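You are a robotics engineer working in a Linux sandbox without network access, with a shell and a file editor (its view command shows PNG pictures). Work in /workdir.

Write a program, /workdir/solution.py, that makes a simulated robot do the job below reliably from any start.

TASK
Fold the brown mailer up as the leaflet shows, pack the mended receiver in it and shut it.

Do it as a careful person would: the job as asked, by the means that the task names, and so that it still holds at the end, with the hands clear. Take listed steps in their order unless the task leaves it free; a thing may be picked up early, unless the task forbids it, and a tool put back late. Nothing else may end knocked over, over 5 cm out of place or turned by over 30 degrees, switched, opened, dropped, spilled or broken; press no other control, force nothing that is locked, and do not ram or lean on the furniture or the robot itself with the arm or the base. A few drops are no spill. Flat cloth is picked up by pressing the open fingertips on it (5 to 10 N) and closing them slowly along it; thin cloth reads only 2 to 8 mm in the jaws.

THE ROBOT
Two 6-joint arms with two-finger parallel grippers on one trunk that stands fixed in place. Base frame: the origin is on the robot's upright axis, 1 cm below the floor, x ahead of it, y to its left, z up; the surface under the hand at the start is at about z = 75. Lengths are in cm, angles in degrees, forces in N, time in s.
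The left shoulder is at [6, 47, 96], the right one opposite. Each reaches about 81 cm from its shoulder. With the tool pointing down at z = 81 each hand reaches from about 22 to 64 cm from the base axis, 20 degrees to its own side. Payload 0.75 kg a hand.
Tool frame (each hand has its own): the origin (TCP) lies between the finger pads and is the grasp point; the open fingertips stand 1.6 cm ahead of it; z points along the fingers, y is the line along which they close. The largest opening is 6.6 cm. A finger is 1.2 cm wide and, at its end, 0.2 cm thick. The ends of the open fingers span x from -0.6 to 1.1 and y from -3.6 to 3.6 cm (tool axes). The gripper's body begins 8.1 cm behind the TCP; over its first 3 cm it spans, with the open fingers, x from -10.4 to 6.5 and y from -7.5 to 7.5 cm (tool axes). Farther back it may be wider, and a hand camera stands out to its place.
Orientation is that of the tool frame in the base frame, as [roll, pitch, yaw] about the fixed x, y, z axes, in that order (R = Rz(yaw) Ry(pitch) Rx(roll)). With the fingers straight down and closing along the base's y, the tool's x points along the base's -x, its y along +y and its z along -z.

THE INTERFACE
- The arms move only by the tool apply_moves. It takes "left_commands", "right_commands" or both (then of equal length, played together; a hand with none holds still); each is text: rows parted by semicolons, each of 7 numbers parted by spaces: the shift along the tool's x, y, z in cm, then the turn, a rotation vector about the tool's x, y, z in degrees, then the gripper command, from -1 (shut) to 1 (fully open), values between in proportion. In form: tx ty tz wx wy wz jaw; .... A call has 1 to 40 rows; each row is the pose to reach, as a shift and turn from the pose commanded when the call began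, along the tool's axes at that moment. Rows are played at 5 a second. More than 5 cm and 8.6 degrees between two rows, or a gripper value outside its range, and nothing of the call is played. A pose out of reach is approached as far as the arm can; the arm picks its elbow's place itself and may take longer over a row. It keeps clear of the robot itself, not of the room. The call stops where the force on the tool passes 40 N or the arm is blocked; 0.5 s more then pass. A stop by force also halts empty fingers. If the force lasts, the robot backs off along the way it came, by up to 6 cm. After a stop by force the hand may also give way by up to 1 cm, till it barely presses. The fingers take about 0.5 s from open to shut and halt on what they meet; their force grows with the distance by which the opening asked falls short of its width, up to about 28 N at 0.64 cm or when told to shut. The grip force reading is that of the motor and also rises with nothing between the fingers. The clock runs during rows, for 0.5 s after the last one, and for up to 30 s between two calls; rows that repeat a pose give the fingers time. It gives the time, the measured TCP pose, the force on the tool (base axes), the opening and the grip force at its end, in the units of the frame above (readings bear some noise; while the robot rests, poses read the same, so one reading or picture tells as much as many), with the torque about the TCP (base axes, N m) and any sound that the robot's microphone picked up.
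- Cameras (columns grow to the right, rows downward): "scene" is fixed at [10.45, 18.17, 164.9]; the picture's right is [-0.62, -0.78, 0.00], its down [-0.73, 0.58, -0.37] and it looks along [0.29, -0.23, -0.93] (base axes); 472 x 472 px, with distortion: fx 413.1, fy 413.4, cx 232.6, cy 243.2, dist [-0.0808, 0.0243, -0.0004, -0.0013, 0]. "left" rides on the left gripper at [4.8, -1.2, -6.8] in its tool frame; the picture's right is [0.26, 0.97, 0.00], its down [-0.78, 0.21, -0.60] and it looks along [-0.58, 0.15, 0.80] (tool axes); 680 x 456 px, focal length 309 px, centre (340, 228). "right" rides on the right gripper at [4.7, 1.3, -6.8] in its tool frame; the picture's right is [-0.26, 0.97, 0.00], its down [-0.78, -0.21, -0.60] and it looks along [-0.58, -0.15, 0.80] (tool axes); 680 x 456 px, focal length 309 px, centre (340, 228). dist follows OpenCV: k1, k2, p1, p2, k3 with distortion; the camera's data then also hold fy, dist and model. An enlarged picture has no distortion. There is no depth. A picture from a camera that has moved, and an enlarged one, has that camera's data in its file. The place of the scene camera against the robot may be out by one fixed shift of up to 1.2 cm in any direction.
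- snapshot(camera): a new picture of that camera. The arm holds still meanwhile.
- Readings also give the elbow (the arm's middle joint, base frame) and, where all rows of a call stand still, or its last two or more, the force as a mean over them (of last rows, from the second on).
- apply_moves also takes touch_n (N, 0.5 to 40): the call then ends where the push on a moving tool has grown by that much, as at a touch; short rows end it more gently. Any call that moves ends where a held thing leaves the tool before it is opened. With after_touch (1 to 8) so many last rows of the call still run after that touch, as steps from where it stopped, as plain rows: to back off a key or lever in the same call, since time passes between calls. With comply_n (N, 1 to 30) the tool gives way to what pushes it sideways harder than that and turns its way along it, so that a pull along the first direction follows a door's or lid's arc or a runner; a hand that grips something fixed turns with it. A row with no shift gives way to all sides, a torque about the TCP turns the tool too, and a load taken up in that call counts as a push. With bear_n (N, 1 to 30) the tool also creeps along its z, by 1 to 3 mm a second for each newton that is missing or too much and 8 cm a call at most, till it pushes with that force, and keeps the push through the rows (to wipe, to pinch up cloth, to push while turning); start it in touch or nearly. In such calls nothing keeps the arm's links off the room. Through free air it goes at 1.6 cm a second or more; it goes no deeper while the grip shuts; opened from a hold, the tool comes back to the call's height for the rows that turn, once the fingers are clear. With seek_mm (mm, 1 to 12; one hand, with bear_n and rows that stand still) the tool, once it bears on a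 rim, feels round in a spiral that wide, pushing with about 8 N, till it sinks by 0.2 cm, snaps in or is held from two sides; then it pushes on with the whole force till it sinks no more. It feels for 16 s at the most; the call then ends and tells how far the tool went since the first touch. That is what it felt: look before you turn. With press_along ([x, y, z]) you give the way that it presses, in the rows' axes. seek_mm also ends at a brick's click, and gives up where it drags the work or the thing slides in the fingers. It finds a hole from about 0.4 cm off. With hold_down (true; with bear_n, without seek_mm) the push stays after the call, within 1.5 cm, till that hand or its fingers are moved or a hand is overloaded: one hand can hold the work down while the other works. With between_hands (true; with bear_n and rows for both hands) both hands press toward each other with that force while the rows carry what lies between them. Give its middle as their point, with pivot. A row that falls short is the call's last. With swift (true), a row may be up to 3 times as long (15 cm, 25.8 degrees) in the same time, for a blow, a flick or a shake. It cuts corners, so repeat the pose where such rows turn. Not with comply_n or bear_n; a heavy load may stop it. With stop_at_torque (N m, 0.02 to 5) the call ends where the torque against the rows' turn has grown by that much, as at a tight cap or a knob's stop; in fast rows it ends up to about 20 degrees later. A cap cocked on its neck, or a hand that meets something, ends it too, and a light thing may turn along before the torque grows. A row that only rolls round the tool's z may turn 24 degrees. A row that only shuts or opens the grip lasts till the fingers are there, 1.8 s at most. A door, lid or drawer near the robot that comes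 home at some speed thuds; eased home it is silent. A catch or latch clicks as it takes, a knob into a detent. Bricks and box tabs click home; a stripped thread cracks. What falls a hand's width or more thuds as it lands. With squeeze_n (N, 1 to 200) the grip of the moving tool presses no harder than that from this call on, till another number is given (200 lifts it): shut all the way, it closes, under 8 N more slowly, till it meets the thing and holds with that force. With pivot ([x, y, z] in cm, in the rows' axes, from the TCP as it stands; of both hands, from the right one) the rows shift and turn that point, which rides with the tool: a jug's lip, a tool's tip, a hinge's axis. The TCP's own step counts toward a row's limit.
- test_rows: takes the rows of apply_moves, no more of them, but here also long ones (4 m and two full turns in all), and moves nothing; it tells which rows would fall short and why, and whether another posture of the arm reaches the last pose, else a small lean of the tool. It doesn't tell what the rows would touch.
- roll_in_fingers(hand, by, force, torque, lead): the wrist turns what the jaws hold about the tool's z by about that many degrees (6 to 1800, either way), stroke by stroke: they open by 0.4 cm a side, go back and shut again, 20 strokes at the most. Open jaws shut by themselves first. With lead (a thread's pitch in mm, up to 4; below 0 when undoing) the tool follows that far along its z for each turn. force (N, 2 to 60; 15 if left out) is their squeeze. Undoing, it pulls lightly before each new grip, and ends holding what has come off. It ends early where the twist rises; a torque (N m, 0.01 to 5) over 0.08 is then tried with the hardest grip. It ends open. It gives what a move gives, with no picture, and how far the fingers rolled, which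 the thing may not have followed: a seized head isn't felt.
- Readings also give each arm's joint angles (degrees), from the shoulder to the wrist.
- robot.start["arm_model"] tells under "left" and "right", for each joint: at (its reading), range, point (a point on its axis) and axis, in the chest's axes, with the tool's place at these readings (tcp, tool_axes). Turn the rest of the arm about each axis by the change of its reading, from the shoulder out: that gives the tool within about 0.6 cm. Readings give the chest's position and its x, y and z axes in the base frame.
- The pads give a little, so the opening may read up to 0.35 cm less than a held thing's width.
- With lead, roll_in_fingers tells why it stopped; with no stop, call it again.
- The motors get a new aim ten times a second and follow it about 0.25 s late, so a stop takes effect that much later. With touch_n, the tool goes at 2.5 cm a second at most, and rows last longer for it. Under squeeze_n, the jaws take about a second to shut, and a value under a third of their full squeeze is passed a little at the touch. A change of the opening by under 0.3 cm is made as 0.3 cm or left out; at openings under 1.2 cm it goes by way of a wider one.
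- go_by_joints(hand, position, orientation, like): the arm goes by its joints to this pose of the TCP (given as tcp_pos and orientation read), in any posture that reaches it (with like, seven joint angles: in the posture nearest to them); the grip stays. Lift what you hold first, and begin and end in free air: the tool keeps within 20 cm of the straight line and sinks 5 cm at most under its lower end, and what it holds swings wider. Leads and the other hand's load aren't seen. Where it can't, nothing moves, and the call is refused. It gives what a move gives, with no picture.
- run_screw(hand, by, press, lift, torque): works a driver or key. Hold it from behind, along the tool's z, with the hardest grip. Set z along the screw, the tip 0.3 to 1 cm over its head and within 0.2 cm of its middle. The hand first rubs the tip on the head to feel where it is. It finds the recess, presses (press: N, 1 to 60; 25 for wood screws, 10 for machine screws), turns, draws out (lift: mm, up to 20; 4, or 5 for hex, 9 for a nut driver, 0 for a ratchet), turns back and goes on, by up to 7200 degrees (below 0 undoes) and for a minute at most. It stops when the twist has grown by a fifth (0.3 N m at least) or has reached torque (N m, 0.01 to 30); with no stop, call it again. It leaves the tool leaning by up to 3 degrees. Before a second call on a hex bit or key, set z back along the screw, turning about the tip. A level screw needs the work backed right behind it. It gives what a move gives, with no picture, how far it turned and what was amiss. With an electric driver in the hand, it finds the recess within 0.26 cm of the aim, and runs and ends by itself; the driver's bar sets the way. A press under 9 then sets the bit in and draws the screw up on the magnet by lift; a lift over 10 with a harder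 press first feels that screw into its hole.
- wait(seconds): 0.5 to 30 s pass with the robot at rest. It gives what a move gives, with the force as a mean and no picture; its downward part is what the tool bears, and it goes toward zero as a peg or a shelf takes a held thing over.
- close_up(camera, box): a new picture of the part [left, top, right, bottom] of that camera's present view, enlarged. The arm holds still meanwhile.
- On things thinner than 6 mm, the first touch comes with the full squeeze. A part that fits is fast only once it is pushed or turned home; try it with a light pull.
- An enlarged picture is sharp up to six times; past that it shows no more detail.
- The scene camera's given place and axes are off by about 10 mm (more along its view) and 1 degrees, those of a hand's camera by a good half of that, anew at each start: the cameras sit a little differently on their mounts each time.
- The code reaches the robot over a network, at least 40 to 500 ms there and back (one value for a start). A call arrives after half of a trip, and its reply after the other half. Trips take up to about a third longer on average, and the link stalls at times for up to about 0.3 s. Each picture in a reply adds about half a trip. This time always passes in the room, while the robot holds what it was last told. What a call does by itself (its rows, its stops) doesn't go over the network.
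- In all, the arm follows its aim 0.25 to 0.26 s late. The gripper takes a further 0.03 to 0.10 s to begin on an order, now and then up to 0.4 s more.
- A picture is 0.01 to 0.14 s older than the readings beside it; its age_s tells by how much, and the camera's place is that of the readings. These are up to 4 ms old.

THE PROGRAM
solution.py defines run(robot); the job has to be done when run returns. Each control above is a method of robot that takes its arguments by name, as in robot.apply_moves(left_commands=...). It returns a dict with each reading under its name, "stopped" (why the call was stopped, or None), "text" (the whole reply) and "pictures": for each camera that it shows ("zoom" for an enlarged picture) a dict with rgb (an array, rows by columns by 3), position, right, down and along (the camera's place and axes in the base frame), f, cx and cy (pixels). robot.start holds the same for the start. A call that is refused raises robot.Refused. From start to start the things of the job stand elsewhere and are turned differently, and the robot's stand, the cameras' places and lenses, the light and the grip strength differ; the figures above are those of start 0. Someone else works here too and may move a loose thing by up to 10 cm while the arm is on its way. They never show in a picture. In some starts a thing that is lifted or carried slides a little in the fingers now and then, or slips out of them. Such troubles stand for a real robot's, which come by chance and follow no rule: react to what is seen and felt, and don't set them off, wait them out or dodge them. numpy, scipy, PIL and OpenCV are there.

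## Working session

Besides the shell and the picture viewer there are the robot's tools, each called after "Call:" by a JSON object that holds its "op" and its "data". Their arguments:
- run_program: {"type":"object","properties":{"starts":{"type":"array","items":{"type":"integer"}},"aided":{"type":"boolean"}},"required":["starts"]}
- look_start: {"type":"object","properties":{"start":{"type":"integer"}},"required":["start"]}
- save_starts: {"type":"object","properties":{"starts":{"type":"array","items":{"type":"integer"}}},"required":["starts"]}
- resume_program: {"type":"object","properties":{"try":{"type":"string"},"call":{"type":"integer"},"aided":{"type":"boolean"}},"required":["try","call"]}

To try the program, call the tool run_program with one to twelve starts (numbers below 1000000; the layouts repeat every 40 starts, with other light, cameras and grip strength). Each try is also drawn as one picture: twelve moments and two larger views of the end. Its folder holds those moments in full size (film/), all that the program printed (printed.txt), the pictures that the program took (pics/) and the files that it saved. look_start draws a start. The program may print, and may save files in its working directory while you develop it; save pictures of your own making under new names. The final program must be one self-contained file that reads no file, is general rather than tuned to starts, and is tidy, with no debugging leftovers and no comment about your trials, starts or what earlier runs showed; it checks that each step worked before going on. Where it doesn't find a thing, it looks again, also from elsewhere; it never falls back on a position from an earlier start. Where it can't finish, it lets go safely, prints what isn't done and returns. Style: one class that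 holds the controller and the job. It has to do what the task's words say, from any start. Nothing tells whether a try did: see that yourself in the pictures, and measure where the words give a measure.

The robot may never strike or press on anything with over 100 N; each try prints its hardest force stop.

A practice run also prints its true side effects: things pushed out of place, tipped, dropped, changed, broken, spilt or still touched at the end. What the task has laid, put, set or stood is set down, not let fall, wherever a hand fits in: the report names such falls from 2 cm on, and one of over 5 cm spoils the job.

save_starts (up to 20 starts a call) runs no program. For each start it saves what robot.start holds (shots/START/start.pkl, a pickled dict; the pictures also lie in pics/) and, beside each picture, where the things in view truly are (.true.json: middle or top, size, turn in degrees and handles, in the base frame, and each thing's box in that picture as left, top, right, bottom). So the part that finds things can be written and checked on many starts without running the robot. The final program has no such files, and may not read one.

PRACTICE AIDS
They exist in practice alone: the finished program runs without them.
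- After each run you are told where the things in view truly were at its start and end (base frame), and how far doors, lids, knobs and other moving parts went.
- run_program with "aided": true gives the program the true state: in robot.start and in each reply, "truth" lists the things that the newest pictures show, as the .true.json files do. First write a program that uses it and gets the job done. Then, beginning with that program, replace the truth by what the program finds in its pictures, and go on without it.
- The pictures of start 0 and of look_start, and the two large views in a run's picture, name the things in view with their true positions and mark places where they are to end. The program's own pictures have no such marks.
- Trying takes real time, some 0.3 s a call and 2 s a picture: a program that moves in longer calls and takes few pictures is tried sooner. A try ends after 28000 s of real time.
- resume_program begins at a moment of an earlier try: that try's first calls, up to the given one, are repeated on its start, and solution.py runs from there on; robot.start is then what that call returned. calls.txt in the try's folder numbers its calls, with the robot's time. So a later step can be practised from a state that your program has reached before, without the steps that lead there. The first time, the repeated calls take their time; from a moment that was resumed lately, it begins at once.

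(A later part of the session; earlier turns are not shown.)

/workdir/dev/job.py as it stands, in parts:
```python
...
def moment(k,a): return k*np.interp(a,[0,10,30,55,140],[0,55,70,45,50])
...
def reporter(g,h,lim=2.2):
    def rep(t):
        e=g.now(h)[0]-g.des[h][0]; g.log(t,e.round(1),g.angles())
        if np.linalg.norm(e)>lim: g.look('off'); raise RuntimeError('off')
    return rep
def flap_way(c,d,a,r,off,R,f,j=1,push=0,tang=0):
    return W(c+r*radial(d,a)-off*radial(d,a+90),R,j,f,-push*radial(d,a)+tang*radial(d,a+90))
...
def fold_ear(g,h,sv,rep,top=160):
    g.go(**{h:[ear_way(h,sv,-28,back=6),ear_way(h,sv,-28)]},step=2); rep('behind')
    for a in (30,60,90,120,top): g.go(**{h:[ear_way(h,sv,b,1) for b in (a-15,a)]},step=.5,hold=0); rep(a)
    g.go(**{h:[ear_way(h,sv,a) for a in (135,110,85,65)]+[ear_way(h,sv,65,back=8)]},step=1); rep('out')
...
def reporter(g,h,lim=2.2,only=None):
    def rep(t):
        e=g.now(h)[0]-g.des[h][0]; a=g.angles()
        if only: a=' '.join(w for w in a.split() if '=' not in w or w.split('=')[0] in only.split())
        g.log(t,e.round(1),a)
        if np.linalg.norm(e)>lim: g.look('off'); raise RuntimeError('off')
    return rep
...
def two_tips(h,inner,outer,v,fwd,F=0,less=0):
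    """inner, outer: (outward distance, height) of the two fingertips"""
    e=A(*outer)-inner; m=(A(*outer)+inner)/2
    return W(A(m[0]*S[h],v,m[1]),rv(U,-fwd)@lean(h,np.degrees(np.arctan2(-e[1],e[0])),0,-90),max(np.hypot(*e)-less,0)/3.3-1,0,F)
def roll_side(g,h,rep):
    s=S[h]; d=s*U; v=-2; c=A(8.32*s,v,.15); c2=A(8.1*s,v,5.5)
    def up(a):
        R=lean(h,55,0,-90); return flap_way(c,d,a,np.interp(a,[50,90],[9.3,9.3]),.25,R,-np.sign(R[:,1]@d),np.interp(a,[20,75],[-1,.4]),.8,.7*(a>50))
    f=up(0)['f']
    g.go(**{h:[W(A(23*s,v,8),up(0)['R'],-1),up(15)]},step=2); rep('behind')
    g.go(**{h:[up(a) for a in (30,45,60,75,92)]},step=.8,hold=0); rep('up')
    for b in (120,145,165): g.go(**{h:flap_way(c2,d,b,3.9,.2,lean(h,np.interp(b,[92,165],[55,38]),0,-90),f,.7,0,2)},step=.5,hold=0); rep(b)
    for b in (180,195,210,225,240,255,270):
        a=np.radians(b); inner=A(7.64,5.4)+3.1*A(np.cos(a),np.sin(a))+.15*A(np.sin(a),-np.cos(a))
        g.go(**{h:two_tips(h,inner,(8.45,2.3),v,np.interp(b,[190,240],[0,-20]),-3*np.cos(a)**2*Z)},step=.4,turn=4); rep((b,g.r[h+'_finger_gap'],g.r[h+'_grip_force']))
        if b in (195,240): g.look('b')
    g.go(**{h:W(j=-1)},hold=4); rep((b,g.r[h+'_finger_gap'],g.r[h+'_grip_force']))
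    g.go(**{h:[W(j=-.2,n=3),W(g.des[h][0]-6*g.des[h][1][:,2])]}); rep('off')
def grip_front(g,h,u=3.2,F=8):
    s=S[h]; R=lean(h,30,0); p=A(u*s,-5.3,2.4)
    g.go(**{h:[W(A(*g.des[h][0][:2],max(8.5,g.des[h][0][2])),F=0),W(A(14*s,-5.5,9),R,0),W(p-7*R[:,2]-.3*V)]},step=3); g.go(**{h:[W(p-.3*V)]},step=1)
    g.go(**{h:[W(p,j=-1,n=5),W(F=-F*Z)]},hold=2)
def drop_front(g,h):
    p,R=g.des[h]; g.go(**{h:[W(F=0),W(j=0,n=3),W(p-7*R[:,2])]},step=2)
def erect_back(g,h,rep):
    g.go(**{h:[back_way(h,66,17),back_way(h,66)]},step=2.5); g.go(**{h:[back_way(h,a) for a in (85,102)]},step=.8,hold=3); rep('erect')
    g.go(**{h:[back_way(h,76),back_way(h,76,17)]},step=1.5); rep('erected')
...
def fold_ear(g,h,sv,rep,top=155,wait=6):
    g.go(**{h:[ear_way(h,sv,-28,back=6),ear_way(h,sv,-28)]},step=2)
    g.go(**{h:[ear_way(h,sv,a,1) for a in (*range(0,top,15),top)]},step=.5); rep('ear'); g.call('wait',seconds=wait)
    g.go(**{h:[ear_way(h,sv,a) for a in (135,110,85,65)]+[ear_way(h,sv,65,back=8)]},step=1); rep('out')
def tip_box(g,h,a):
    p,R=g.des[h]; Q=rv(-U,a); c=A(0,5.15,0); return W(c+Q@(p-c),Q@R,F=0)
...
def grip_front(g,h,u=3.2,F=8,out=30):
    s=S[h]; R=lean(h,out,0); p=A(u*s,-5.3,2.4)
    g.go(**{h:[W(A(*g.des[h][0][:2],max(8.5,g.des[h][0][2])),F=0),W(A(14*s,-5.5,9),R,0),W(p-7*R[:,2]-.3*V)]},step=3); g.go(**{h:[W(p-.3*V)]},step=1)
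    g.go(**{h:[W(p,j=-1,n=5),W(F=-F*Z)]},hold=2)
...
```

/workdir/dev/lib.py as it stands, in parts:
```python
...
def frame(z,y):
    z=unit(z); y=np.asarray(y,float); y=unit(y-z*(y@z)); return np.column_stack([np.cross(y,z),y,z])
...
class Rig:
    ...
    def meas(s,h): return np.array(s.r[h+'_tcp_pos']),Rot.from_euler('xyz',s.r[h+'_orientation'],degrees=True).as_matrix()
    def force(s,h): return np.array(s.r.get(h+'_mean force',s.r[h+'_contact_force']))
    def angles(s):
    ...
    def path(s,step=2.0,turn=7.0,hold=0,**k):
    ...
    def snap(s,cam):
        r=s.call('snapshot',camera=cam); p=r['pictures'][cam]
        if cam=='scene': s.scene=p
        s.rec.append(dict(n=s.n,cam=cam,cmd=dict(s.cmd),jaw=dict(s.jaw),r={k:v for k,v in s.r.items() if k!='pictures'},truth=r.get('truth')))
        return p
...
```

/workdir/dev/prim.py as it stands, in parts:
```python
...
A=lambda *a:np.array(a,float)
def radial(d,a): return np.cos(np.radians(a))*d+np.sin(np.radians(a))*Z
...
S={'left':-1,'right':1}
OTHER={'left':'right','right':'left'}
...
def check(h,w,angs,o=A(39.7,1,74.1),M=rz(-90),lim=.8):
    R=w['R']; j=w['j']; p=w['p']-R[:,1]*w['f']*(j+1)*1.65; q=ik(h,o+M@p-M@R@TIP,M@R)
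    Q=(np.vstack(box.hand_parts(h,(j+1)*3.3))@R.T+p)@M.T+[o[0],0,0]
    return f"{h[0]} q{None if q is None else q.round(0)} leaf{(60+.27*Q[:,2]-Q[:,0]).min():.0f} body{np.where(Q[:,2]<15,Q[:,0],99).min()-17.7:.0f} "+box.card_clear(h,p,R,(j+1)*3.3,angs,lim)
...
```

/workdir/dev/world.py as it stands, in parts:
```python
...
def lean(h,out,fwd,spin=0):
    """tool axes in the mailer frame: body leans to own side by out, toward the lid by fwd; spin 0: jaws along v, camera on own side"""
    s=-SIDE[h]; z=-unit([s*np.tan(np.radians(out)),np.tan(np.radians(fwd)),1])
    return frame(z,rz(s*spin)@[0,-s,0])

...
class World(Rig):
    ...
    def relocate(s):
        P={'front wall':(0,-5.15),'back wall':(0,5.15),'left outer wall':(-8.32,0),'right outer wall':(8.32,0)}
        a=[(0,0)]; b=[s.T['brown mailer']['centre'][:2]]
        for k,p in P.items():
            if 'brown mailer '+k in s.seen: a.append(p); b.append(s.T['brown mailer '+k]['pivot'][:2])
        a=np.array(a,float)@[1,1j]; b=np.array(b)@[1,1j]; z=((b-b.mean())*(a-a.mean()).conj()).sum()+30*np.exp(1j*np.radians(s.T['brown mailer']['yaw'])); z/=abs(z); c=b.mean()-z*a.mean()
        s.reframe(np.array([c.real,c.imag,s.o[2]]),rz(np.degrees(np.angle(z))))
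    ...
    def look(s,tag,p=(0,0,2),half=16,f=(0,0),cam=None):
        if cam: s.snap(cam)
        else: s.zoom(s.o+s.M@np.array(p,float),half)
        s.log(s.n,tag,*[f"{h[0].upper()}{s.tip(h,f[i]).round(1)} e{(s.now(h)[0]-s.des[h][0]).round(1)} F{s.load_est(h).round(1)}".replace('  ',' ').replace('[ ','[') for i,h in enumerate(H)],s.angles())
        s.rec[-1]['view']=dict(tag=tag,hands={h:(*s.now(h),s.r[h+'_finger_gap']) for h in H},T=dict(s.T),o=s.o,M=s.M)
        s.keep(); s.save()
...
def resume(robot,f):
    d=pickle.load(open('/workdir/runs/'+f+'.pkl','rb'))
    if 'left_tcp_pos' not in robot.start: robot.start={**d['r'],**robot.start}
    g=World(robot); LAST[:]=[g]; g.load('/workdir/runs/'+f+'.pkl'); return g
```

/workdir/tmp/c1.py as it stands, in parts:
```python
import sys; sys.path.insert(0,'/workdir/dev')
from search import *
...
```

```bash
cd /workdir; cat > solution.py <<'E'
import sys; sys.path.insert(0,'/workdir/dev')
from job import *
@guarded
def run(robot):
    g=resume(robot,'082_start21/state105'); h='left'; o='right'; rep=reporter(g,h,only='FW BW lbe LO LT LI'); g.relocate()
    R=lambda t:rep((t,g.r[h+'_finger_gap'],g.r[h+'_grip_force'],g.r[h+'_contact_force']))
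    w=lambda t,gap,j:W(A(-8.47+gap/2,-2,2.3+gap/2*np.sin(np.radians(t))),rv(U,20)@lean(h,t,0,-90),j)
    g.go(left=w(-3,2.3,2.3/3.3-1),turn=4); R('pre')
    for t,gap in ((-3,1.8),(1,1.6),(5,1.3),(9,1.1),(13,1.1),(6,1),(0,1),(-3,1)):
        g.go(left=w(t,gap,-1),turn=2,hold=2,squeeze_n=12); R(t)
    g.go(**{h:[W(j=-.2,n=3),W(g.des[h][0]-6*g.des[h][1][:,2],rv(V,-10)@g.des[h][1])]},squeeze_n=200); rep('off')
    g.go(left=W(A(-20,0,12))); g.look('end')
E
```

```text
(no output)
```

Call:
{"op": "resume_program", "data": {"try": "082_start21", "call": 105, "aided": true}}

```text
start 21: the program ran to its end; ended at 304 s after 13 calls; force stops 0; side effects: post box front is still touched; picture: runs/083_start21/film.png
truly, at the start (base frame, cm): brown mailer middle [37.2, 6.4, 74.3], turned -95.0 degrees; mended receiver middle [53.9, -18.9, 75.3], turned -1.0 degrees; brown mailer inside top [37.6, 6.4, 74.4], turned -95.0 degrees; brown mailer left front ear middle [30.4, 17.2, 74.3], turned to -0.0 degrees (shut 90.0, open 0.0); brown mailer left outer wall middle [38.1, 17.4, 74.3], turned to -0.0 degrees (shut 90.0, open 0.0); brown mailer front wall middle [29.4, 7.1, 74.3], turned to 0.0 degrees (shut 90.0, open 0.0); brown mailer left wall top middle [38.4, 20.3, 74.3], turned to -0.0 degrees (shut 90.0, open 0.0); brown mailer left inner wall middle [38.6, 23.2, 74.3], turned to -0.0 degrees (shut 90.0, open 0.0); brown mailer left back ear middle [45.7, 15.9, 74.3], turned to 0.0 degrees (shut 90.0, open 0.0); brown mailer back wall middle [45.0, 5.7, 74.3], turned to -0.0 degrees (shut 90.0, open 0.0); brown mailer right front ear middle [28.7, -3.1, 74.3], turned to -0.0 degrees (shut 90.0, open 0.0); brown mailer right outer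 wall middle [36.3, -4.6, 74.3], turned to -0.0 degrees (shut 90.0, open 0.0); brown mailer right inner wall middle [35.8, -10.4, 74.3], turned to -0.0 degrees (shut 90.0, open 0.0); brown mailer right wall top middle [36.0, -7.5, 74.3], turned to -0.0 degrees (shut 90.0, open 0.0); brown mailer left lid wing middle [53.4, 14.2, 74.3], turned to 0.0 degrees (shut 90.0, open 0.0); brown mailer right back ear middle [44.0, -4.4, 74.3], turned to 0.0 degrees (shut 90.0, open 0.0)
truly, at the end (base frame, cm): brown mailer middle [37.9, 0.2, 74.3], turned -93.0 degrees; mended receiver middle [53.9, -18.9, 75.3], turned -1.0 degrees; brown mailer inside top [38.3, 0.2, 74.4], turned -93.0 degrees; brown mailer front wall middle [32.7, 0.5, 76.9], turned to 89.5 degrees (shut 90.0, open 0.0); brown mailer right front ear middle [31.7, -9.6, 76.8], turned to -13.3 degrees (shut 90.0, open 0.0); brown mailer right outer wall middle [37.3, -10.8, 74.3], turned to 0.9 degrees (shut 90.0, open 0.0); brown mailer back wall middle [43.2, -0.1, 76.9], turned to 86.0 degrees (shut 90.0, open 0.0); brown mailer left front ear middle [35.4, 8.4, 76.8], turned to 89.5 degrees (shut 90.0, open 0.0); brown mailer right wall top middle [37.1, -13.8, 74.4], turned to -0.3 degrees (shut 90.0, open 0.0); brown mailer left inner wall middle [38.3, 7.8, 77.2], turned to 108.0 degrees (shut 90.0, open 0.0); brown mailer left lid wing middle [43.4, 9.0, 84.6], turned to 5.6 degrees (shut 90.0, open 0.0); brown mailer lid middle [43.1, -0.1, 84.5], turned to 7.2 degrees (shut 90.0, open 0.0); brown mailer left wall top middle [38.3, 8.2, 79.7], turned to 69.9 degrees (shut 90.0, open 0.0); brown mailer right back ear middle [43.2, -10.3, 76.7], turned to -13.2 degrees (shut 90.0, open 0.0); brown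 mailer left outer wall middle [38.3, 8.5, 76.9], turned to 89.7 degrees (shut 90.0, open 0.0); brown mailer right lid wing middle [42.6, -9.2, 84.6], turned to 0.0 degrees (shut 90.0, open 0.0)
truly, parts that move: brown mailer left front ear turns from 90 (shut) to 0 (open) degrees: -0 at the start, -13.4 to 155.9 on the way, 89.5 at the end; brown mailer left outer wall turns from 90 (shut) to 0 (open) degrees: -0 at the start, -0 to 90.5 on the way, 89.7 at the end; brown mailer front wall turns from 90 (shut) to 0 (open) degrees: 0 at the start, 0 to 96.4 on the way, 89.5 at the end; brown mailer left wall top turns from 90 (shut) to 0 (open) degrees: -0 at the start, -0 to 98.3 on the way, 69.9 at the end; brown mailer left inner wall turns from 90 (shut) to 0 (open) degrees: -0 at the start, -0 to 109.3 on the way, 108 at the end; brown mailer left back ear turns from 90 (shut) to 0 (open) degrees: 0 at the start, -27.8 to 151 on the way, 89.5 at the end; brown mailer back wall turns from 90 (shut) to 0 (open) degrees: -0 at the start, -0 to 141.2 on the way, 86 at the end; brown mailer right front ear turns from 90 (shut) to 0 (open) degrees: -0 at the start, -13.4 to -0 on the way, -13.3 at the end
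```

```bash
cd /workdir; N=1 ./show 4 400
```

```text
runs/083_start21
('pre', 2.3, 2.0, [-5.7, 8.5, 4.0]) [0.1 -0.1 -0. ] FW=90 BW=86 lbe=90 LO=89 LT=98 LI=61 | [38.0, 0.1, 74.3] -93.0 t0
(-3, 1.9, 9.0, [4.6, -9.5, -4.2]) [0.1 -0.1 -0. ] FW=90 BW=86 lbe=89 LO=89 LT=86 LI=79 | [38.0, 0.1, 74.3] -93.0 t0
(1, 0.88, 10.2, [2.6, -4.5, -1.7]) [-0.2 -0.1 -0.1] FW=90 BW=86 lbe=90 LO=90 LT=72 LI=109 | [38.0, 0.1, 74.3] -93.0 t0
(5, 0.91, 12.3, [4.0, -10.0, -4.8]) [0. -0.1 -0.1] FW=90 BW=86 lbe=90 LO=90 LT=71 LI=109 | [38.0, 0.1, 74.3] -93.0 t0
(9, 1.06, 13.0, [5.1, -8.4, -6.7]) [0.1 -0.1 -0.1] FW=90 BW=86 lbe=90 LO=90 LT=70 LI=109 | [38.0, 0.1, 74.3] -93.0 t0
(13, 1.32, 13.6, [6.2, -10.9, -5.4]) [0.2 -0.2 -0.1] FW=90 BW=86 lbe=89 LO=90 LT=66 LI=109 | [38.0, 0.2, 74.3] -93.0 t0
(6, 1.04, 10.5, [-4.1, 6.5, 2.2]) [0.1 -0.2 -0.1] FW=90 BW=86 lbe=90 LO=90 LT=70 LI=107 | [37.9, 0.2, 74.3] -93.0 t0
(0, 0.99, 10.4, [-4.1, 7.9, 1.7]) [0. -0.2 -0.1] FW=90 BW=86 lbe=90 LO=90 LT=70 LI=108 | [37.9, 0.2, 74.3] -93.0 t0
(-3, 0.9, 11.3, [-6.2, 9.7, 5.4]) [-0. -0.2 -0.1] FW=90 BW=86 lbe=90 LO=90 LT=71 LI=109 | [37.9, 0.2, 74.3] -93.0 t0
 clearance 115 -0.1 right dummy/rail
off [-0.1 -0.2 -0.1] FW=90 BW=86 lbe=90 LO=90 LT=70 LI=108 | [37.9, 0.2, 74.3] -93.0 t0
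118 end L[-20. -0.1 12. ] e[-0. -0.1 -0. ] F[0.4 0.6 1.7] R[2.8 -5.4 2.3] e[0.3 0.1 -0.1] F[-1.5 0.3 -8.4] FW=90 BW=86 lfe=90 rfe=-13 rbe=-13 LO=90 LT=70 LI=108 LID=7 lw=6 | [37.9, 0.2, 74.3] -93.0 t0
```

```bash
cd /workdir; cat >> dev/job.py <<'E'
def press_top(g,h,rep):
    s=S[h]; R=rv(U,20)@lean(h,6,0,-90)
    g.go(**{h:[W(A(7.85*s,-1.5,7.2),R),W(j=-.9,n=3)]},step=2.5); g.go(**{h:[W(A(7.85*s,-1.5,5.7)),W(F=-15*Z)]},step=.4,hold=3); rep('top')
    g.go(**{h:[W(F=0),W(A(9*s,-2,9)),W(A(18*s,-2,10))]},step=2.5)
def side_wall(g,h,rep):
    s=S[h]; o=OTHER[h]; d=s*U; v=-2; c=A(8.32*s,v,.15); c2=A(8.3*s,v,5.5); R=lean(h,53,0,-90); f=-np.sign(R[:,1]@d)
    up=lambda a,r=None:flap_way(c,d,a,r or np.interp(a,[5,30],[10.3,8.7]),.25,R,f,np.interp(a,[25,75],[-1,.4]),0,moment(.2,a)/9)
    home=W(*g.des[o]); F=g.F[o]
    g.go(**{h:[W(A(23*s,v,8),R,-1),up(4,12.5)]},step=2)
    g.go(**{o:[W(F=0),tip_box(g,o,13)]}); g.go(**{h:[up(4.5),up(14)]},step=.6); g.go(**{o:[home,W(F=F)]}); rep('under')
    g.go(**{h:[up(a) for a in (30,45,60,75,92)]},step=.8,hold=0); rep('up')
    g.go(**{h:[flap_way(c2,d,b,3.7,.25,lean(h,np.interp(b,[92,165],[55,38]),0,-90),f,.7,0,3) for b in (120,145,165)]},step=.5,hold=0); rep('over')
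    def w(b):
        a=np.radians(b); inner=A(7.64,5.4)+3.1*A(np.cos(a),np.sin(a))+.15*A(np.sin(a),-np.cos(a))
        return two_tips(h,inner,(8.45,2.3),v,np.interp(b,[190,240],[0,-20]),-3*np.cos(a)**2*Z)
    g.go(**{h:[w(b) for b in (180,195,210,225,240)]},step=.4,turn=4); rep('rolled')
    w=lambda t,gap,j:W(A(s*(8.47-gap/2),v,2.3+gap/2*np.sin(np.radians(t))),rv(U,20)@lean(h,t,0,-90),j,F=-2*Z)
    g.go(**{h:w(-3,2.3,2.3/3.3-1)},turn=4)
    for t,gap in ((-3,1.8),(2,1.3),(-2,1)):
        g.go(**{h:w(t,gap,-1)},turn=2,hold=2,squeeze_n=12); rep((t,g.r[h+'_finger_gap']))
    g.go(**{h:[W(j=-.3,n=3,F=0),W(A(7.9*s,v-1,7.2),rv(U,20)@lean(h,6,0,-90))]},squeeze_n=200); rep('off')
    press_top(g,h,rep)
E
cat > solution.py <<'E'
import sys; sys.path.insert(0,'/workdir/dev')
from job import *
@guarded
def run(robot):
    g=resume(robot,'083_start21/state118'); h='left'; o='right'; rep=reporter(g,h,only='FW BW LO LT LI'); g.relocate()
    press_top(g,h,rep); drop_front(g,o); g.go(right=W(A(18,-2,10))); g.look('one'); g.relocate()
    h,o=o,h; rep=reporter(g,h,only='FW BW rfe rbe RO RT RI')
    grip_front(g,o); g.look('held'); g.relocate()
    fold_ear(g,h,1,rep,150,3); fold_ear(g,h,-1,rep,145,3); erect_back(g,h,rep); g.look('ears'); g.relocate()
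    side_wall(g,h,rep); drop_front(g,o); g.go(left=W(A(-18,-2,10))); g.look('done')
E
```

```text
(no output)
```

Call:
{"op": "resume_program", "data": {"try": "083_start21", "call": 118, "aided": true}}

```text
start 21: the program ran to its end; ended at 427 s after 41 calls; force stops 0; side effects: none; picture: runs/084_start21/film.png
truly, at the start (base frame, cm): brown mailer middle [37.2, 6.4, 74.3], turned -95.0 degrees; mended receiver middle [53.9, -18.9, 75.3], turned -1.0 degrees; brown mailer inside top [37.6, 6.4, 74.4], turned -95.0 degrees; brown mailer left front ear middle [30.4, 17.2, 74.3], turned to -0.0 degrees (shut 90.0, open 0.0); brown mailer left outer wall middle [38.1, 17.4, 74.3], turned to -0.0 degrees (shut 90.0, open 0.0); brown mailer front wall middle [29.4, 7.1, 74.3], turned to 0.0 degrees (shut 90.0, open 0.0); brown mailer left wall top middle [38.4, 20.3, 74.3], turned to -0.0 degrees (shut 90.0, open 0.0); brown mailer left inner wall middle [38.6, 23.2, 74.3], turned to -0.0 degrees (shut 90.0, open 0.0); brown mailer left back ear middle [45.7, 15.9, 74.3], turned to 0.0 degrees (shut 90.0, open 0.0); brown mailer back wall middle [45.0, 5.7, 74.3], turned to -0.0 degrees (shut 90.0, open 0.0); brown mailer right front ear middle [28.7, -3.1, 74.3], turned to -0.0 degrees (shut 90.0, open 0.0); brown mailer right outer wall middle [36.3, -4.6, 74.3], turned to -0.0 degrees (shut 90.0, open 0.0); brown mailer right inner wall middle [35.8, -10.4, 74.3], turned to -0.0 degrees (shut 90.0, open 0.0); brown mailer right wall top middle [36.0, -7.5, 74.3], turned to -0.0 degrees (shut 90.0, open 0.0); brown mailer left lid wing middle [53.4, 14.2, 74.3], turned to 0.0 degrees (shut 90.0, open 0.0); brown mailer right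 back ear middle [44.0, -4.4, 74.3], turned to 0.0 degrees (shut 90.0, open 0.0)
truly, at the end (base frame, cm): brown mailer middle [38.1, 0.5, 74.3], turned -93.0 degrees; mended receiver middle [53.8, -18.5, 75.3], turned 1.0 degrees; brown mailer inside top [38.5, 0.5, 74.4], turned -93.0 degrees; brown mailer left wall top middle [38.7, 12.4, 78.5], turned to 51.8 degrees (shut 90.0, open 0.0); brown mailer left inner wall middle [38.6, 9.9, 79.6], turned to 63.9 degrees (shut 90.0, open 0.0); brown mailer left lid wing middle [43.2, 9.4, 84.6], turned to 2.7 degrees (shut 90.0, open 0.0); brown mailer right lid wing middle [42.3, -8.8, 84.6], turned to 1.3 degrees (shut 90.0, open 0.0); brown mailer right wall top middle [37.6, -7.5, 79.6], turned to 82.7 degrees (shut 90.0, open 0.0); brown mailer left outer wall middle [38.6, 10.7, 76.2], turned to 47.3 degrees (shut 90.0, open 0.0); brown mailer right outer wall middle [37.6, -7.8, 76.9], turned to 89.5 degrees (shut 90.0, open 0.0); brown mailer right front ear middle [34.7, -7.3, 76.8], turned to 89.4 degrees (shut 90.0, open 0.0); brown mailer left front ear middle [35.6, 8.7, 76.8], turned to 87.9 degrees (shut 90.0, open 0.0); brown mailer right inner wall middle [37.7, -7.1, 77.1], turned to 96.5 degrees (shut 90.0, open 0.0); brown mailer left back ear middle [41.5, 8.5, 76.8], turned to 87.4 degrees (shut 90.0, open 0.0); brown mailer right back ear middle [40.6, -7.6, 76.8], turned to 89.4 degrees (shut 90.0, open 0.0); brown mailer lid middle [42.8, 0.3, 84.5], turned to 7.5 degrees (shut 90.0, open 0.0)
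truly, parts that move: brown mailer left front ear turns from 90 (shut) to 0 (open) degrees: -0 at the start, -0 to 90 on the way, 87.9 at the end; brown mailer left outer wall turns from 90 (shut) to 0 (open) degrees: -0 at the start, -0 to 90.4 on the way, 47.3 at the end; brown mailer front wall turns from 90 (shut) to 0 (open) degrees: 0 at the start, 0 to 92.7 on the way, 89.6 at the end; brown mailer left wall top turns from 90 (shut) to 0 (open) degrees: -0 at the start, -0 to 98.3 on the way, 51.8 at the end; brown mailer left inner wall turns from 90 (shut) to 0 (open) degrees: -0 at the start, -0 to 109.3 on the way, 63.9 at the end; brown mailer left back ear turns from 90 (shut) to 0 (open) degrees: 0 at the start, 0 to 145.9 on the way, 87.4 at the end; brown mailer back wall turns from 90 (shut) to 0 (open) degrees: -0 at the start, -0 to 92.7 on the way, 88.4 at the end; brown mailer right front ear turns from 90 (shut) to 0 (open) degrees: -0 at the start, -13.3 to 155.2 on the way, 89.4 at the end
```

```bash
cd /workdir; N=3 ./show 3 520
```

```text
runs/084_start21
 clearance 119 0.3 left rail/dummy
 clearance 120 0.4 right dummy/rail
top [-0.1 -0.2 0.1] FW=89 BW=86 LO=90 LT=71 LI=106 | [37.9, 0.2, 74.3] -93.0 t0
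 clearance 121 0.5 left rail/dummy
125 one L[-17.9 -2.1 10. ] e[0.1 -0.1 -0. ] F[-1.8 -2. 7.1] R[18. -2.1 10. ] e[0. -0.1 0. ] F[-0. 0.2 1.7] lfe=89 rfe=-13 lbe=86 rbe=-13 LO=52 LT=56 LI=63 LID=7 lw=6 | [37.8, 0.4, 74.3] -93.0 t0
129 held L[-2.7 -4.9 3.1] e[0.5 0.4 0.7] F[0.3 0.3 -20.2] R[18.3 -2.1 10. ] e[0. -0.1 0. ] F[-0.4 0.3 1.2] FW=88 BW=88 lfe=87 rfe=-13 lbe=87 LO=51 LT=50 LI=68 LID=7 lw=6 | [38.3, 0.3, 74.3] -93.0 t0
ear [0.1 -0. 0. ] FW=88 BW=80 rfe=-13 rbe=148 | [38.2, 0.3, 74.3] -93.0 t0
out [-0.1 -0.1 0.1] FW=88 BW=80 rfe=-13 rbe=84 | [38.2, 0.4, 74.3] -93.0 t0
ear [-0.2 -0.3 0. ] FW=89 BW=80 rfe=155 rbe=84 | [38.1, 0.5, 74.3] -93.0 t0
out [-0.1 -0.2 0.2] FW=89 BW=80 rfe=89 rbe=84 | [38.1, 0.5, 74.3] -93.0 t0
erect [0.3 0.3 0.3] FW=92 BW=92 rfe=89 rbe=84 | [38.1, 0.5, 74.5] -93.0 t3
erected [-0.1 -0.1 0.1] FW=89 BW=89 rfe=89 | [38.1, 0.5, 74.3] -93.0 t0
141 ears L[-3.1 -5.5 3. ] e[0.3 0.3 0.6] F[1.7 1. -19.7] R[16.9 7.6 9.2] e[-0.1 -0.1 0.1] F[-0.7 1. -1.3] FW=89 BW=89 lfe=88 rfe=89 lbe=87 LO=49 LT=51 LI=64 LID=8 lw=3 | [38.1, 0.5, 74.3] -93.0 t0
 clearance 144 0.6 right rail/table
under [0.3 0.4 0.2] FW=91 BW=86 rfe=89 RO=8 RT=7 RI=6 | [38.3, 1.0, 74.3] -93.0 t0
up [-0.1 -0.3 0.1] FW=91 BW=86 rfe=89 rbe=88 RO=79 RT=17 RI=7 | [38.3, 1.0, 74.3] -93.0 t0
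over [-0.2 -0.4 -0.1] FW=90 BW=86 rfe=89 rbe=89 RO=88 RT=63 RI=14 | [38.3, 1.0, 74.3] -93.0 t0
rolled [-0.4 -0. 0.4] FW=90 BW=86 rfe=89 rbe=89 RO=89 RT=98 RI=54 | [38.3, 1.0, 74.3] -93.0 t0
(-3, 1.92) [-0.6 -0.3 0.3] FW=90 BW=86 rfe=89 rbe=89 RO=89 RT=91 RI=72 | [38.2, 0.9, 74.3] -93.0 t0
(2, 0.92) [-0.4 -0.4 0.2] FW=89 BW=86 rfe=90 rbe=90 RO=90 RT=71 RI=109 | [38.1, 0.8, 74.3] -94.0 t0
(-2, 0.9) [-0.4 -0.4 0.2] FW=89 BW=86 rfe=90 rbe=90 RO=90 RT=76 RI=104 | [38.1, 0.8, 74.3] -94.0 t0
 clearance 153 0.5 right rail/dummy
off [-0. -0.1 -0.1] FW=89 BW=86 rfe=89 rbe=89 RO=90 RT=80 RI=99 | [38.1, 0.8, 74.3] -94.0 t0
 !! 155 ['heard: click']
top [0.1 -0. 0.1] FW=89 rfe=89 rbe=89 RO=89 RT=82 RI=97 | [38.1, 0.8, 74.3] -94.0 t0
159 done L[-17.9 -2.2 9.9] e[0.1 -0.2 -0.1] F[-0.9 -0.5 -2.3] R[18. -2.1 10. ] e[-0. -0.1 0. ] F[1.4 -1.1 3.3] lfe=88 rfe=89 lbe=87 rbe=89 LO=47 LT=52 LI=64 RO=90 RT=83 RI=96 LID=8 lw=3 | [38.1, 0.5, 74.3] -93.0 t0
```

```bash
cd /workdir; cat >> dev/job.py <<'E'
def latch_side(g,h,rep):
    s=S[h]; v=-2
    def w(b):
        a=np.radians(b); inner=A(7.64,5.4)+3.1*A(np.cos(a),np.sin(a))+.15*A(np.sin(a),-np.cos(a))
        return two_tips(h,inner,(8.45,2.3),v,np.interp(b,[190,240],[0,-20]),-3*np.cos(a)**2*Z)
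    g.go(**{h:[w(b) for b in (180,195,210,225,240)]},step=.4,turn=4); rep('rolled')
    w=lambda t,gap,j,z=2.3,F=2:W(A(s*(8.47-gap/2),v,z+gap/2*np.sin(np.radians(t))),rv(U,20)@lean(h,t,0,-90),j,F=-F*Z)
    g.go(**{h:w(-3,2.3,2.3/3.3-1)},turn=4)
    g.go(**{h:[w(-3,1.8,-1),W(n=3),w(2,1.3,-1)]},turn=2,hold=2,squeeze_n=12); rep(g.r[h+'_finger_gap'])
    g.go(**{h:[w(-2,1,-1),w(-2,1,-1,1.7,16)]},turn=2,hold=2); rep(g.r[h+'_finger_gap'])
    g.go(**{h:[w(0,1,-1,2,3),W(j=-.3,n=3,F=0),W(A(7.9*s,v-1,7.2),rv(U,20)@lean(h,8,0,-90))]},squeeze_n=200); rep('off')
    press_top(g,h,rep)
def reroll(g,h,rep):
    g.go(**{h:[W(A(18*S[h],0,12)),two_tips(h,(11.5,10.5),(15.5,5.7),-2,0),two_tips(h,(8.2,7.3),(12.2,2.5),-2,0)]},step=2)
    g.go(**{h:[two_tips(h,(6,7),(10,2.4),-2,0),two_tips(h,(4.5,6),(8.45,2.3),-2,0)]},step=.6); rep('up')
    latch_side(g,h,rep)
E
cat > solution.py <<'E'
import sys; sys.path.insert(0,'/workdir/dev')
from job import *
@guarded
def run(robot):
    g=resume(robot,'084_start21/state159'); h='left'; o='right'; rep=reporter(g,h,only='FW BW LO LT LI'); g.relocate()
    grip_front(g,o); g.look('held'); g.relocate()
    reroll(g,h,rep); drop_front(g,o); g.go(right=W(A(18,-2,10))); g.look('done'); g.snap('scene')
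E
```

```text
(no output)
```

Call:
{"op": "resume_program", "data": {"try": "084_start21", "call": 159, "aided": true}}

```text
start 21: the program ran to its end; ended at 477 s after 19 calls; force stops 0; side effects: none; picture: runs/085_start21/film.png
truly, at the start (base frame, cm): brown mailer middle [37.2, 6.4, 74.3], turned -95.0 degrees; mended receiver middle [53.9, -18.9, 75.3], turned -1.0 degrees; brown mailer inside top [37.6, 6.4, 74.4], turned -95.0 degrees; brown mailer left front ear middle [30.4, 17.2, 74.3], turned to -0.0 degrees (shut 90.0, open 0.0); brown mailer left outer wall middle [38.1, 17.4, 74.3], turned to -0.0 degrees (shut 90.0, open 0.0); brown mailer front wall middle [29.4, 7.1, 74.3], turned to 0.0 degrees (shut 90.0, open 0.0); brown mailer left wall top middle [38.4, 20.3, 74.3], turned to -0.0 degrees (shut 90.0, open 0.0); brown mailer left inner wall middle [38.6, 23.2, 74.3], turned to -0.0 degrees (shut 90.0, open 0.0); brown mailer left back ear middle [45.7, 15.9, 74.3], turned to 0.0 degrees (shut 90.0, open 0.0); brown mailer back wall middle [45.0, 5.7, 74.3], turned to -0.0 degrees (shut 90.0, open 0.0); brown mailer right front ear middle [28.7, -3.1, 74.3], turned to -0.0 degrees (shut 90.0, open 0.0); brown mailer right outer wall middle [36.3, -4.6, 74.3], turned to -0.0 degrees (shut 90.0, open 0.0); brown mailer right inner wall middle [35.8, -10.4, 74.3], turned to -0.0 degrees (shut 90.0, open 0.0); brown mailer right wall top middle [36.0, -7.5, 74.3], turned to -0.0 degrees (shut 90.0, open 0.0); brown mailer left lid wing middle [53.4, 14.2, 74.3], turned to 0.0 degrees (shut 90.0, open 0.0); brown mailer right back ear middle [44.0, -4.4, 74.3], turned to 0.0 degrees (shut 90.0, open 0.0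)
truly, at the end (base frame, cm): brown mailer middle [38.0, 0.6, 74.3], turned -93.0 degrees; mended receiver middle [53.8, -18.5, 75.3], turned 1.0 degrees; brown mailer inside top [38.4, 0.5, 74.4], turned -93.0 degrees; brown mailer left lid wing middle [43.3, 9.4, 84.6], turned to 2.8 degrees (shut 90.0, open 0.0); brown mailer right lid wing middle [42.3, -8.8, 84.6], turned to 1.3 degrees (shut 90.0, open 0.0); brown mailer left wall top middle [38.4, 8.6, 79.6], turned to 81.6 degrees (shut 90.0, open 0.0); brown mailer right wall top middle [37.6, -7.5, 79.6], turned to 82.7 degrees (shut 90.0, open 0.0); brown mailer left outer wall middle [38.5, 8.9, 76.9], turned to 89.5 degrees (shut 90.0, open 0.0); brown mailer left front ear middle [35.5, 8.7, 76.8], turned to 89.4 degrees (shut 90.0, open 0.0); brown mailer right outer wall middle [37.6, -7.8, 76.9], turned to 89.5 degrees (shut 90.0, open 0.0); brown mailer left inner wall middle [38.4, 8.2, 77.1], turned to 97.5 degrees (shut 90.0, open 0.0); brown mailer right front ear middle [34.7, -7.3, 76.8], turned to 89.4 degrees (shut 90.0, open 0.0); brown mailer right inner wall middle [37.6, -7.1, 77.1], turned to 96.5 degrees (shut 90.0, open 0.0); brown mailer left back ear middle [41.4, 8.4, 76.8], turned to 89.4 degrees (shut 90.0, open 0.0); brown mailer lid middle [42.9, 0.3, 84.6], turned to 5.0 degrees (shut 90.0, open 0.0); brown mailer tuck flap middle [42.4, 0.3, 91.8], turned to -1.1 degrees (shut 90.0, open 0.0)
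truly, parts that move: brown mailer left front ear turns from 90 (shut) to 0 (open) degrees: -0 at the start, -0 to 89.8 on the way, 89.4 at the end; brown mailer left outer wall turns from 90 (shut) to 0 (open) degrees: -0 at the start, -0 to 90.4 on the way, 89.5 at the end; brown mailer front wall turns from 90 (shut) to 0 (open) degrees: 0 at the start, 0 to 92.7 on the way, 89.9 at the end; brown mailer left wall top turns from 90 (shut) to 0 (open) degrees: -0 at the start, -0 to 81.6 on the way, 81.6 at the end; brown mailer left inner wall turns from 90 (shut) to 0 (open) degrees: -0 at the start, -0 to 116.8 on the way, 97.5 at the end; brown mailer left back ear turns from 90 (shut) to 0 (open) degrees: 0 at the start, 0 to 89.8 on the way, 89.4 at the end; brown mailer back wall turns from 90 (shut) to 0 (open) degrees: -0 at the start, -0 to 92.7 on the way, 89.2 at the end; brown mailer right front ear turns from 90 (shut) to 0 (open) degrees: -0 at the start, -13.3 to 155.2 on the way, 89.4 at the end
```

```bash
cd /workdir; N=2 ./show 2 620
```

```text
runs/085_start21
164 held L[-17.8 -2.2 9.9] e[0.1 -0.2 -0.1] F[-1. -0.7 -2.5] R[3.2 -5.4 2.4] e[0. -0.1 -0. ] F[0.7 -0.2 -1.3] FW=90 BW=88 lfe=88 rfe=89 lbe=87 LO=47 LT=52 LI=64 RO=90 LID=7 lw=3 | [37.8, 0.5, 74.3] -93.0 t0
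up [-0.4 0.2 -0.1] FW=90 BW=89 LO=78 LT=52 LI=64 | [37.8, 0.5, 74.3] -93.0 t0
rolled [0.1 -0.1 0.1] FW=90 BW=89 LO=87 LT=56 LI=97 | [37.9, 0.4, 74.3] -93.0 t0
0.85 [0.1 -0.4 -0.3] FW=90 BW=89 LO=90 LT=63 LI=117 | [37.8, 0.4, 74.3] -93.0 t0
0.87 [0.2 -0.5 0.2] FW=90 BW=89 LO=90 LT=76 LI=104 | [37.7, 0.5, 74.3] -92.0 t0
off [-0.1 -0. -0. ] FW=90 BW=89 LO=90 LT=75 LI=104 | [37.7, 0.5, 74.3] -92.0 t0
 !! 173 ['heard: click']
top [-0.2 0. 0. ] FW=90 BW=89 LO=89 LT=82 LI=98 | [37.7, 0.5, 74.3] -92.0 t0
177 done L[-18. -2.1 10. ] e[-0. -0.1 -0. ] F[-0.6 -0.5 1.4] R[18. -2.1 10.1] e[0. -0.1 0.1] F[-0.1 0.3 3.4] lfe=89 rfe=89 lbe=89 LO=90 LT=82 LI=98 RO=90 RT=83 RI=96 LID=5 lw=3 | [38.0, 0.6, 74.3] -93.0 t0
```

View /workdir/tmp/a.png

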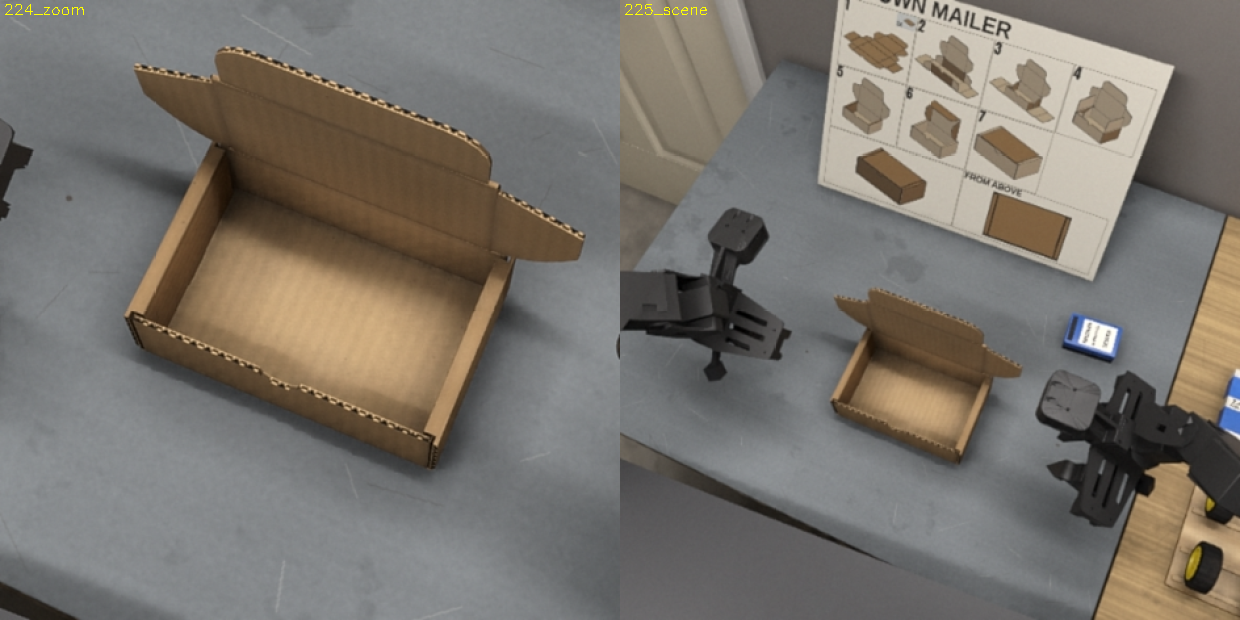

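```bash
cd /workdir; cat >> dev/job.py <<'E'
LIDC=A(0,5.15,5.46)
def tuck_point(lam,tau,d,off=0): return LIDC+9.94*radial(V,90+lam)+d*radial(V,90+lam+tau)+off*radial(V,lam+tau)
def tuck_grip(h,tau,j,back=0,lam=6):
    s=S[h]; R=rv(U,lam+tau)@frame(-s*U,-s*V)
    return W(tuck_point(lam,tau,2.7)+s*(4.2+back)*U,R,j)
def flap_turn(h,a,k=0,back=0):
    s=S[h]; e=lambda a:np.cos(np.radians(a))*s*U-np.sin(np.radians(a))*V; r=3.5
    R=rz(-s*np.interp(a,[0,50,120],[-12,0,28]))@lean(h,72,0,-90); off=np.interp(a,[0,50,90,160],[.6,.45,.3,.6])
    return W(A(7.21*s,np.interp(a,[0,40,100,150],[4.5,4.2,4.6,4.9]),10.4)+r*e(a)-off*e(a+90)-back*R[:,2],R,-1,0,k*moment(.16,a)/r*e(a+90))
def close_way(h,lam,tau,k=1,off=.4,d=2.8):
    s=S[h]; t=lam+tau; R=rv(U,np.interp(t,[60,180],[-25,55]))@lean(h,58,0,-90)
    return W(tuck_point(lam,tau,d,off)+3.5*s*U,R,-1,0,-k*3*radial(V,t))
E
cat > tmp/t.py <<'E'
import sys; sys.path.insert(0,'/workdir/dev')
from job import *
B=dict(FW=90,BW=90,lfe=90,rfe=90,lbe=90,rbe=90,LO=90,LT=85,LI=95,RO=90,RT=85,RI=95,LID=6)
o=A(38,0.5,74.1)
for h in H:
  for t in (0,40,80,120): print(t,check(h,tuck_grip(h,t,-.9),dict(B,tk=t),o))
for a in (-25,0,45,90,120,150): print(a,check('left',flap_turn('left',a),dict(B,tk=60,lw=max(a,0)),o))
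for l,t in ((5,55),(5,90),(25,108),(45,110),(62,110),(72,105)): print(l,t,check('right',close_way('right',l,t),dict(B,LID=l,tk=t,lw=88,rw=88),o))
for sp,f in ((90,-15),(90,-20),(-90,-32)): print(check('right',W(A(0,.4,.9),lean('right',0,f,sp),.6),B,o,1.5))
E
python3 tmp/t.py
```

```text
0 l q[  30.   38.  105.  115.   72. -152.] leaf15 body22 tk/f+@0.1:0.01 tk/f-@0.1:0.01
40 l q[ 31.  37. 108. 117.  73. 164.] leaf19 body15 tk/f+@0.1:0.01 tk/f-@0.1:0.01
80 l q[ 32.  39. 110. 118.  74. 121.] leaf18 body10 tk/f+@0.1:0.01 tk/f-@0.1:0.01 lw/f-@6.7:0.46
120 l q[ 32.  43. 108. 118.  75.  80.] leaf17 body12 lw/f-@6.7:-0.85 tk/f+@0.1:0.01 tk/f-@0.1:0.01 LID/f-@3.0:0.19
0 r q[  31.   38.  103.  115.   71. -152.] leaf15 body22 tk/f+@-0.1:-0.01 tk/f-@-0.1:-0.01
40 r q[ 33.  38. 107. 118.  72. 165.] leaf19 body15 tk/f+@-0.1:-0.01 tk/f-@-0.1:-0.01
80 r q[ 33.  40. 108. 119.  73. 121.] leaf18 body10 tk/f+@-0.1:-0.01 tk/f-@-0.1:-0.01 rw/f+@6.7:0.46
120 r q[ 33.  44. 106. 119.  74.  80.] leaf17 body12 rw/f+@6.5:-0.84 tk/f+@-0.1:-0.01 tk/f-@-0.1:-0.01 LID/f+@3.0:0.19
-25 l q[ 21.  45.  92.  84.  71. -44.] leaf5 body22 
0 l q[ 21.  43.  96.  84.  71. -47.] leaf6 body21 lw/f+@0.7:-0.21 lw/f-@0.9:-0.21
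45 l q[ 25.  36. 112. 100.  62. -57.] leaf12 body16 lw/f-@0.1:-0.23 lw/f+@0.2:-0.16
90 l q[ 35.  32. 123. 132.  54. -71.] leaf17 body12 lw/f+@-0.1:-0.01 lw/f-@-0.1:-0.01
120 l q[ 43.  31. 125. 156.  50. -80.] leaf20 body8 lw/f-@-0.3:0.12 lw/f+@-0.3:0.13
150 l q[ 43.  33. 121. 155.  47. -79.] leaf18 body10 lw/f+@-0.1:-0.09 lw/f-@-0.1:-0.09
5 55 r q[33. 34. 89. 73. 60.  5.] leaf11 body25 tk/f-@0.0:0.06 tk/f+@-0.3:0.13
5 90 r q[ 37.  28. 101.  82.  44. -22.] leaf14 body20 tk/f-@0.0:0.05 tk/f+@-0.3:0.12
25 108 r q[ 44.  25. 116. 121.  32. -79.] leaf21 body11 tk/f-@0.1:-0.04 tk/f+@-0.2:0.07 rw/f-@3.0:0.66 LID/f-@3.5:0.79
45 110 r q[  50.   28.  124.  152.   39. -119.] leaf25 body7 tk/f-@1.8:-0.1 tk/f+@-0.2:0.04 rw/f-@3.1:0.4 LID/f-@3.7:0.64
62 110 r q[  53.   34.  126.  167.   51. -139.] leaf26 body5 tk/f-@2.8:-0.21 tk/f+@-0.2:0.01 rw/f-@3.2:0.25 LID/f-@3.8:0.5 LID/f+@3.0:0.79
72 105 r q[  55.   38.  126.  170.   56. -145.] leaf26 body2 FW/f-@0.5:-0.3 tk/f-@2.8:-0.25 FW/f+@0.1:-0.15 tk/f+@-0.2:0.01 RO/f-@4.2:0.31 rw/f-@3.2:0.32 LID/f-@3.8:0.45 RI/f-@3.4:0.51 RT/f-@3.4:0.51 rfe/f-@3.8:0.51 LID/f+@3.0:0.74Traceback (most recent call last):
  File "/workdir/tmp/t.py", line 9, in <module>
    for sp,f in ((90,-15),(90,-20),(-90,-32)): print(check('right',W(A(0,.4,.9),lean('right',0,f,sp),.6),B,o,1.5))
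                                                     ~~~~~^^^^^^^^^^^^^^^^^^^^^^^^^^^^^^^^^^^^^^^^^^^^^^^^^^^^^^^
  File "/workdir/dev/prim.py", line 116, in check
    R=w['R']; j=w['j']; p=w['p']-R[:,1]*w['f']*(j+1)*1.65; q=ik(h,o+M@p-M@R@TIP,M@R)
                                                                    ~^~
ValueError: matmul: Input operand 0 does not have enough dimensions (has 0, gufunc core with signature (n?,k),(k,m?)->(n?,m?) requires 1)
```

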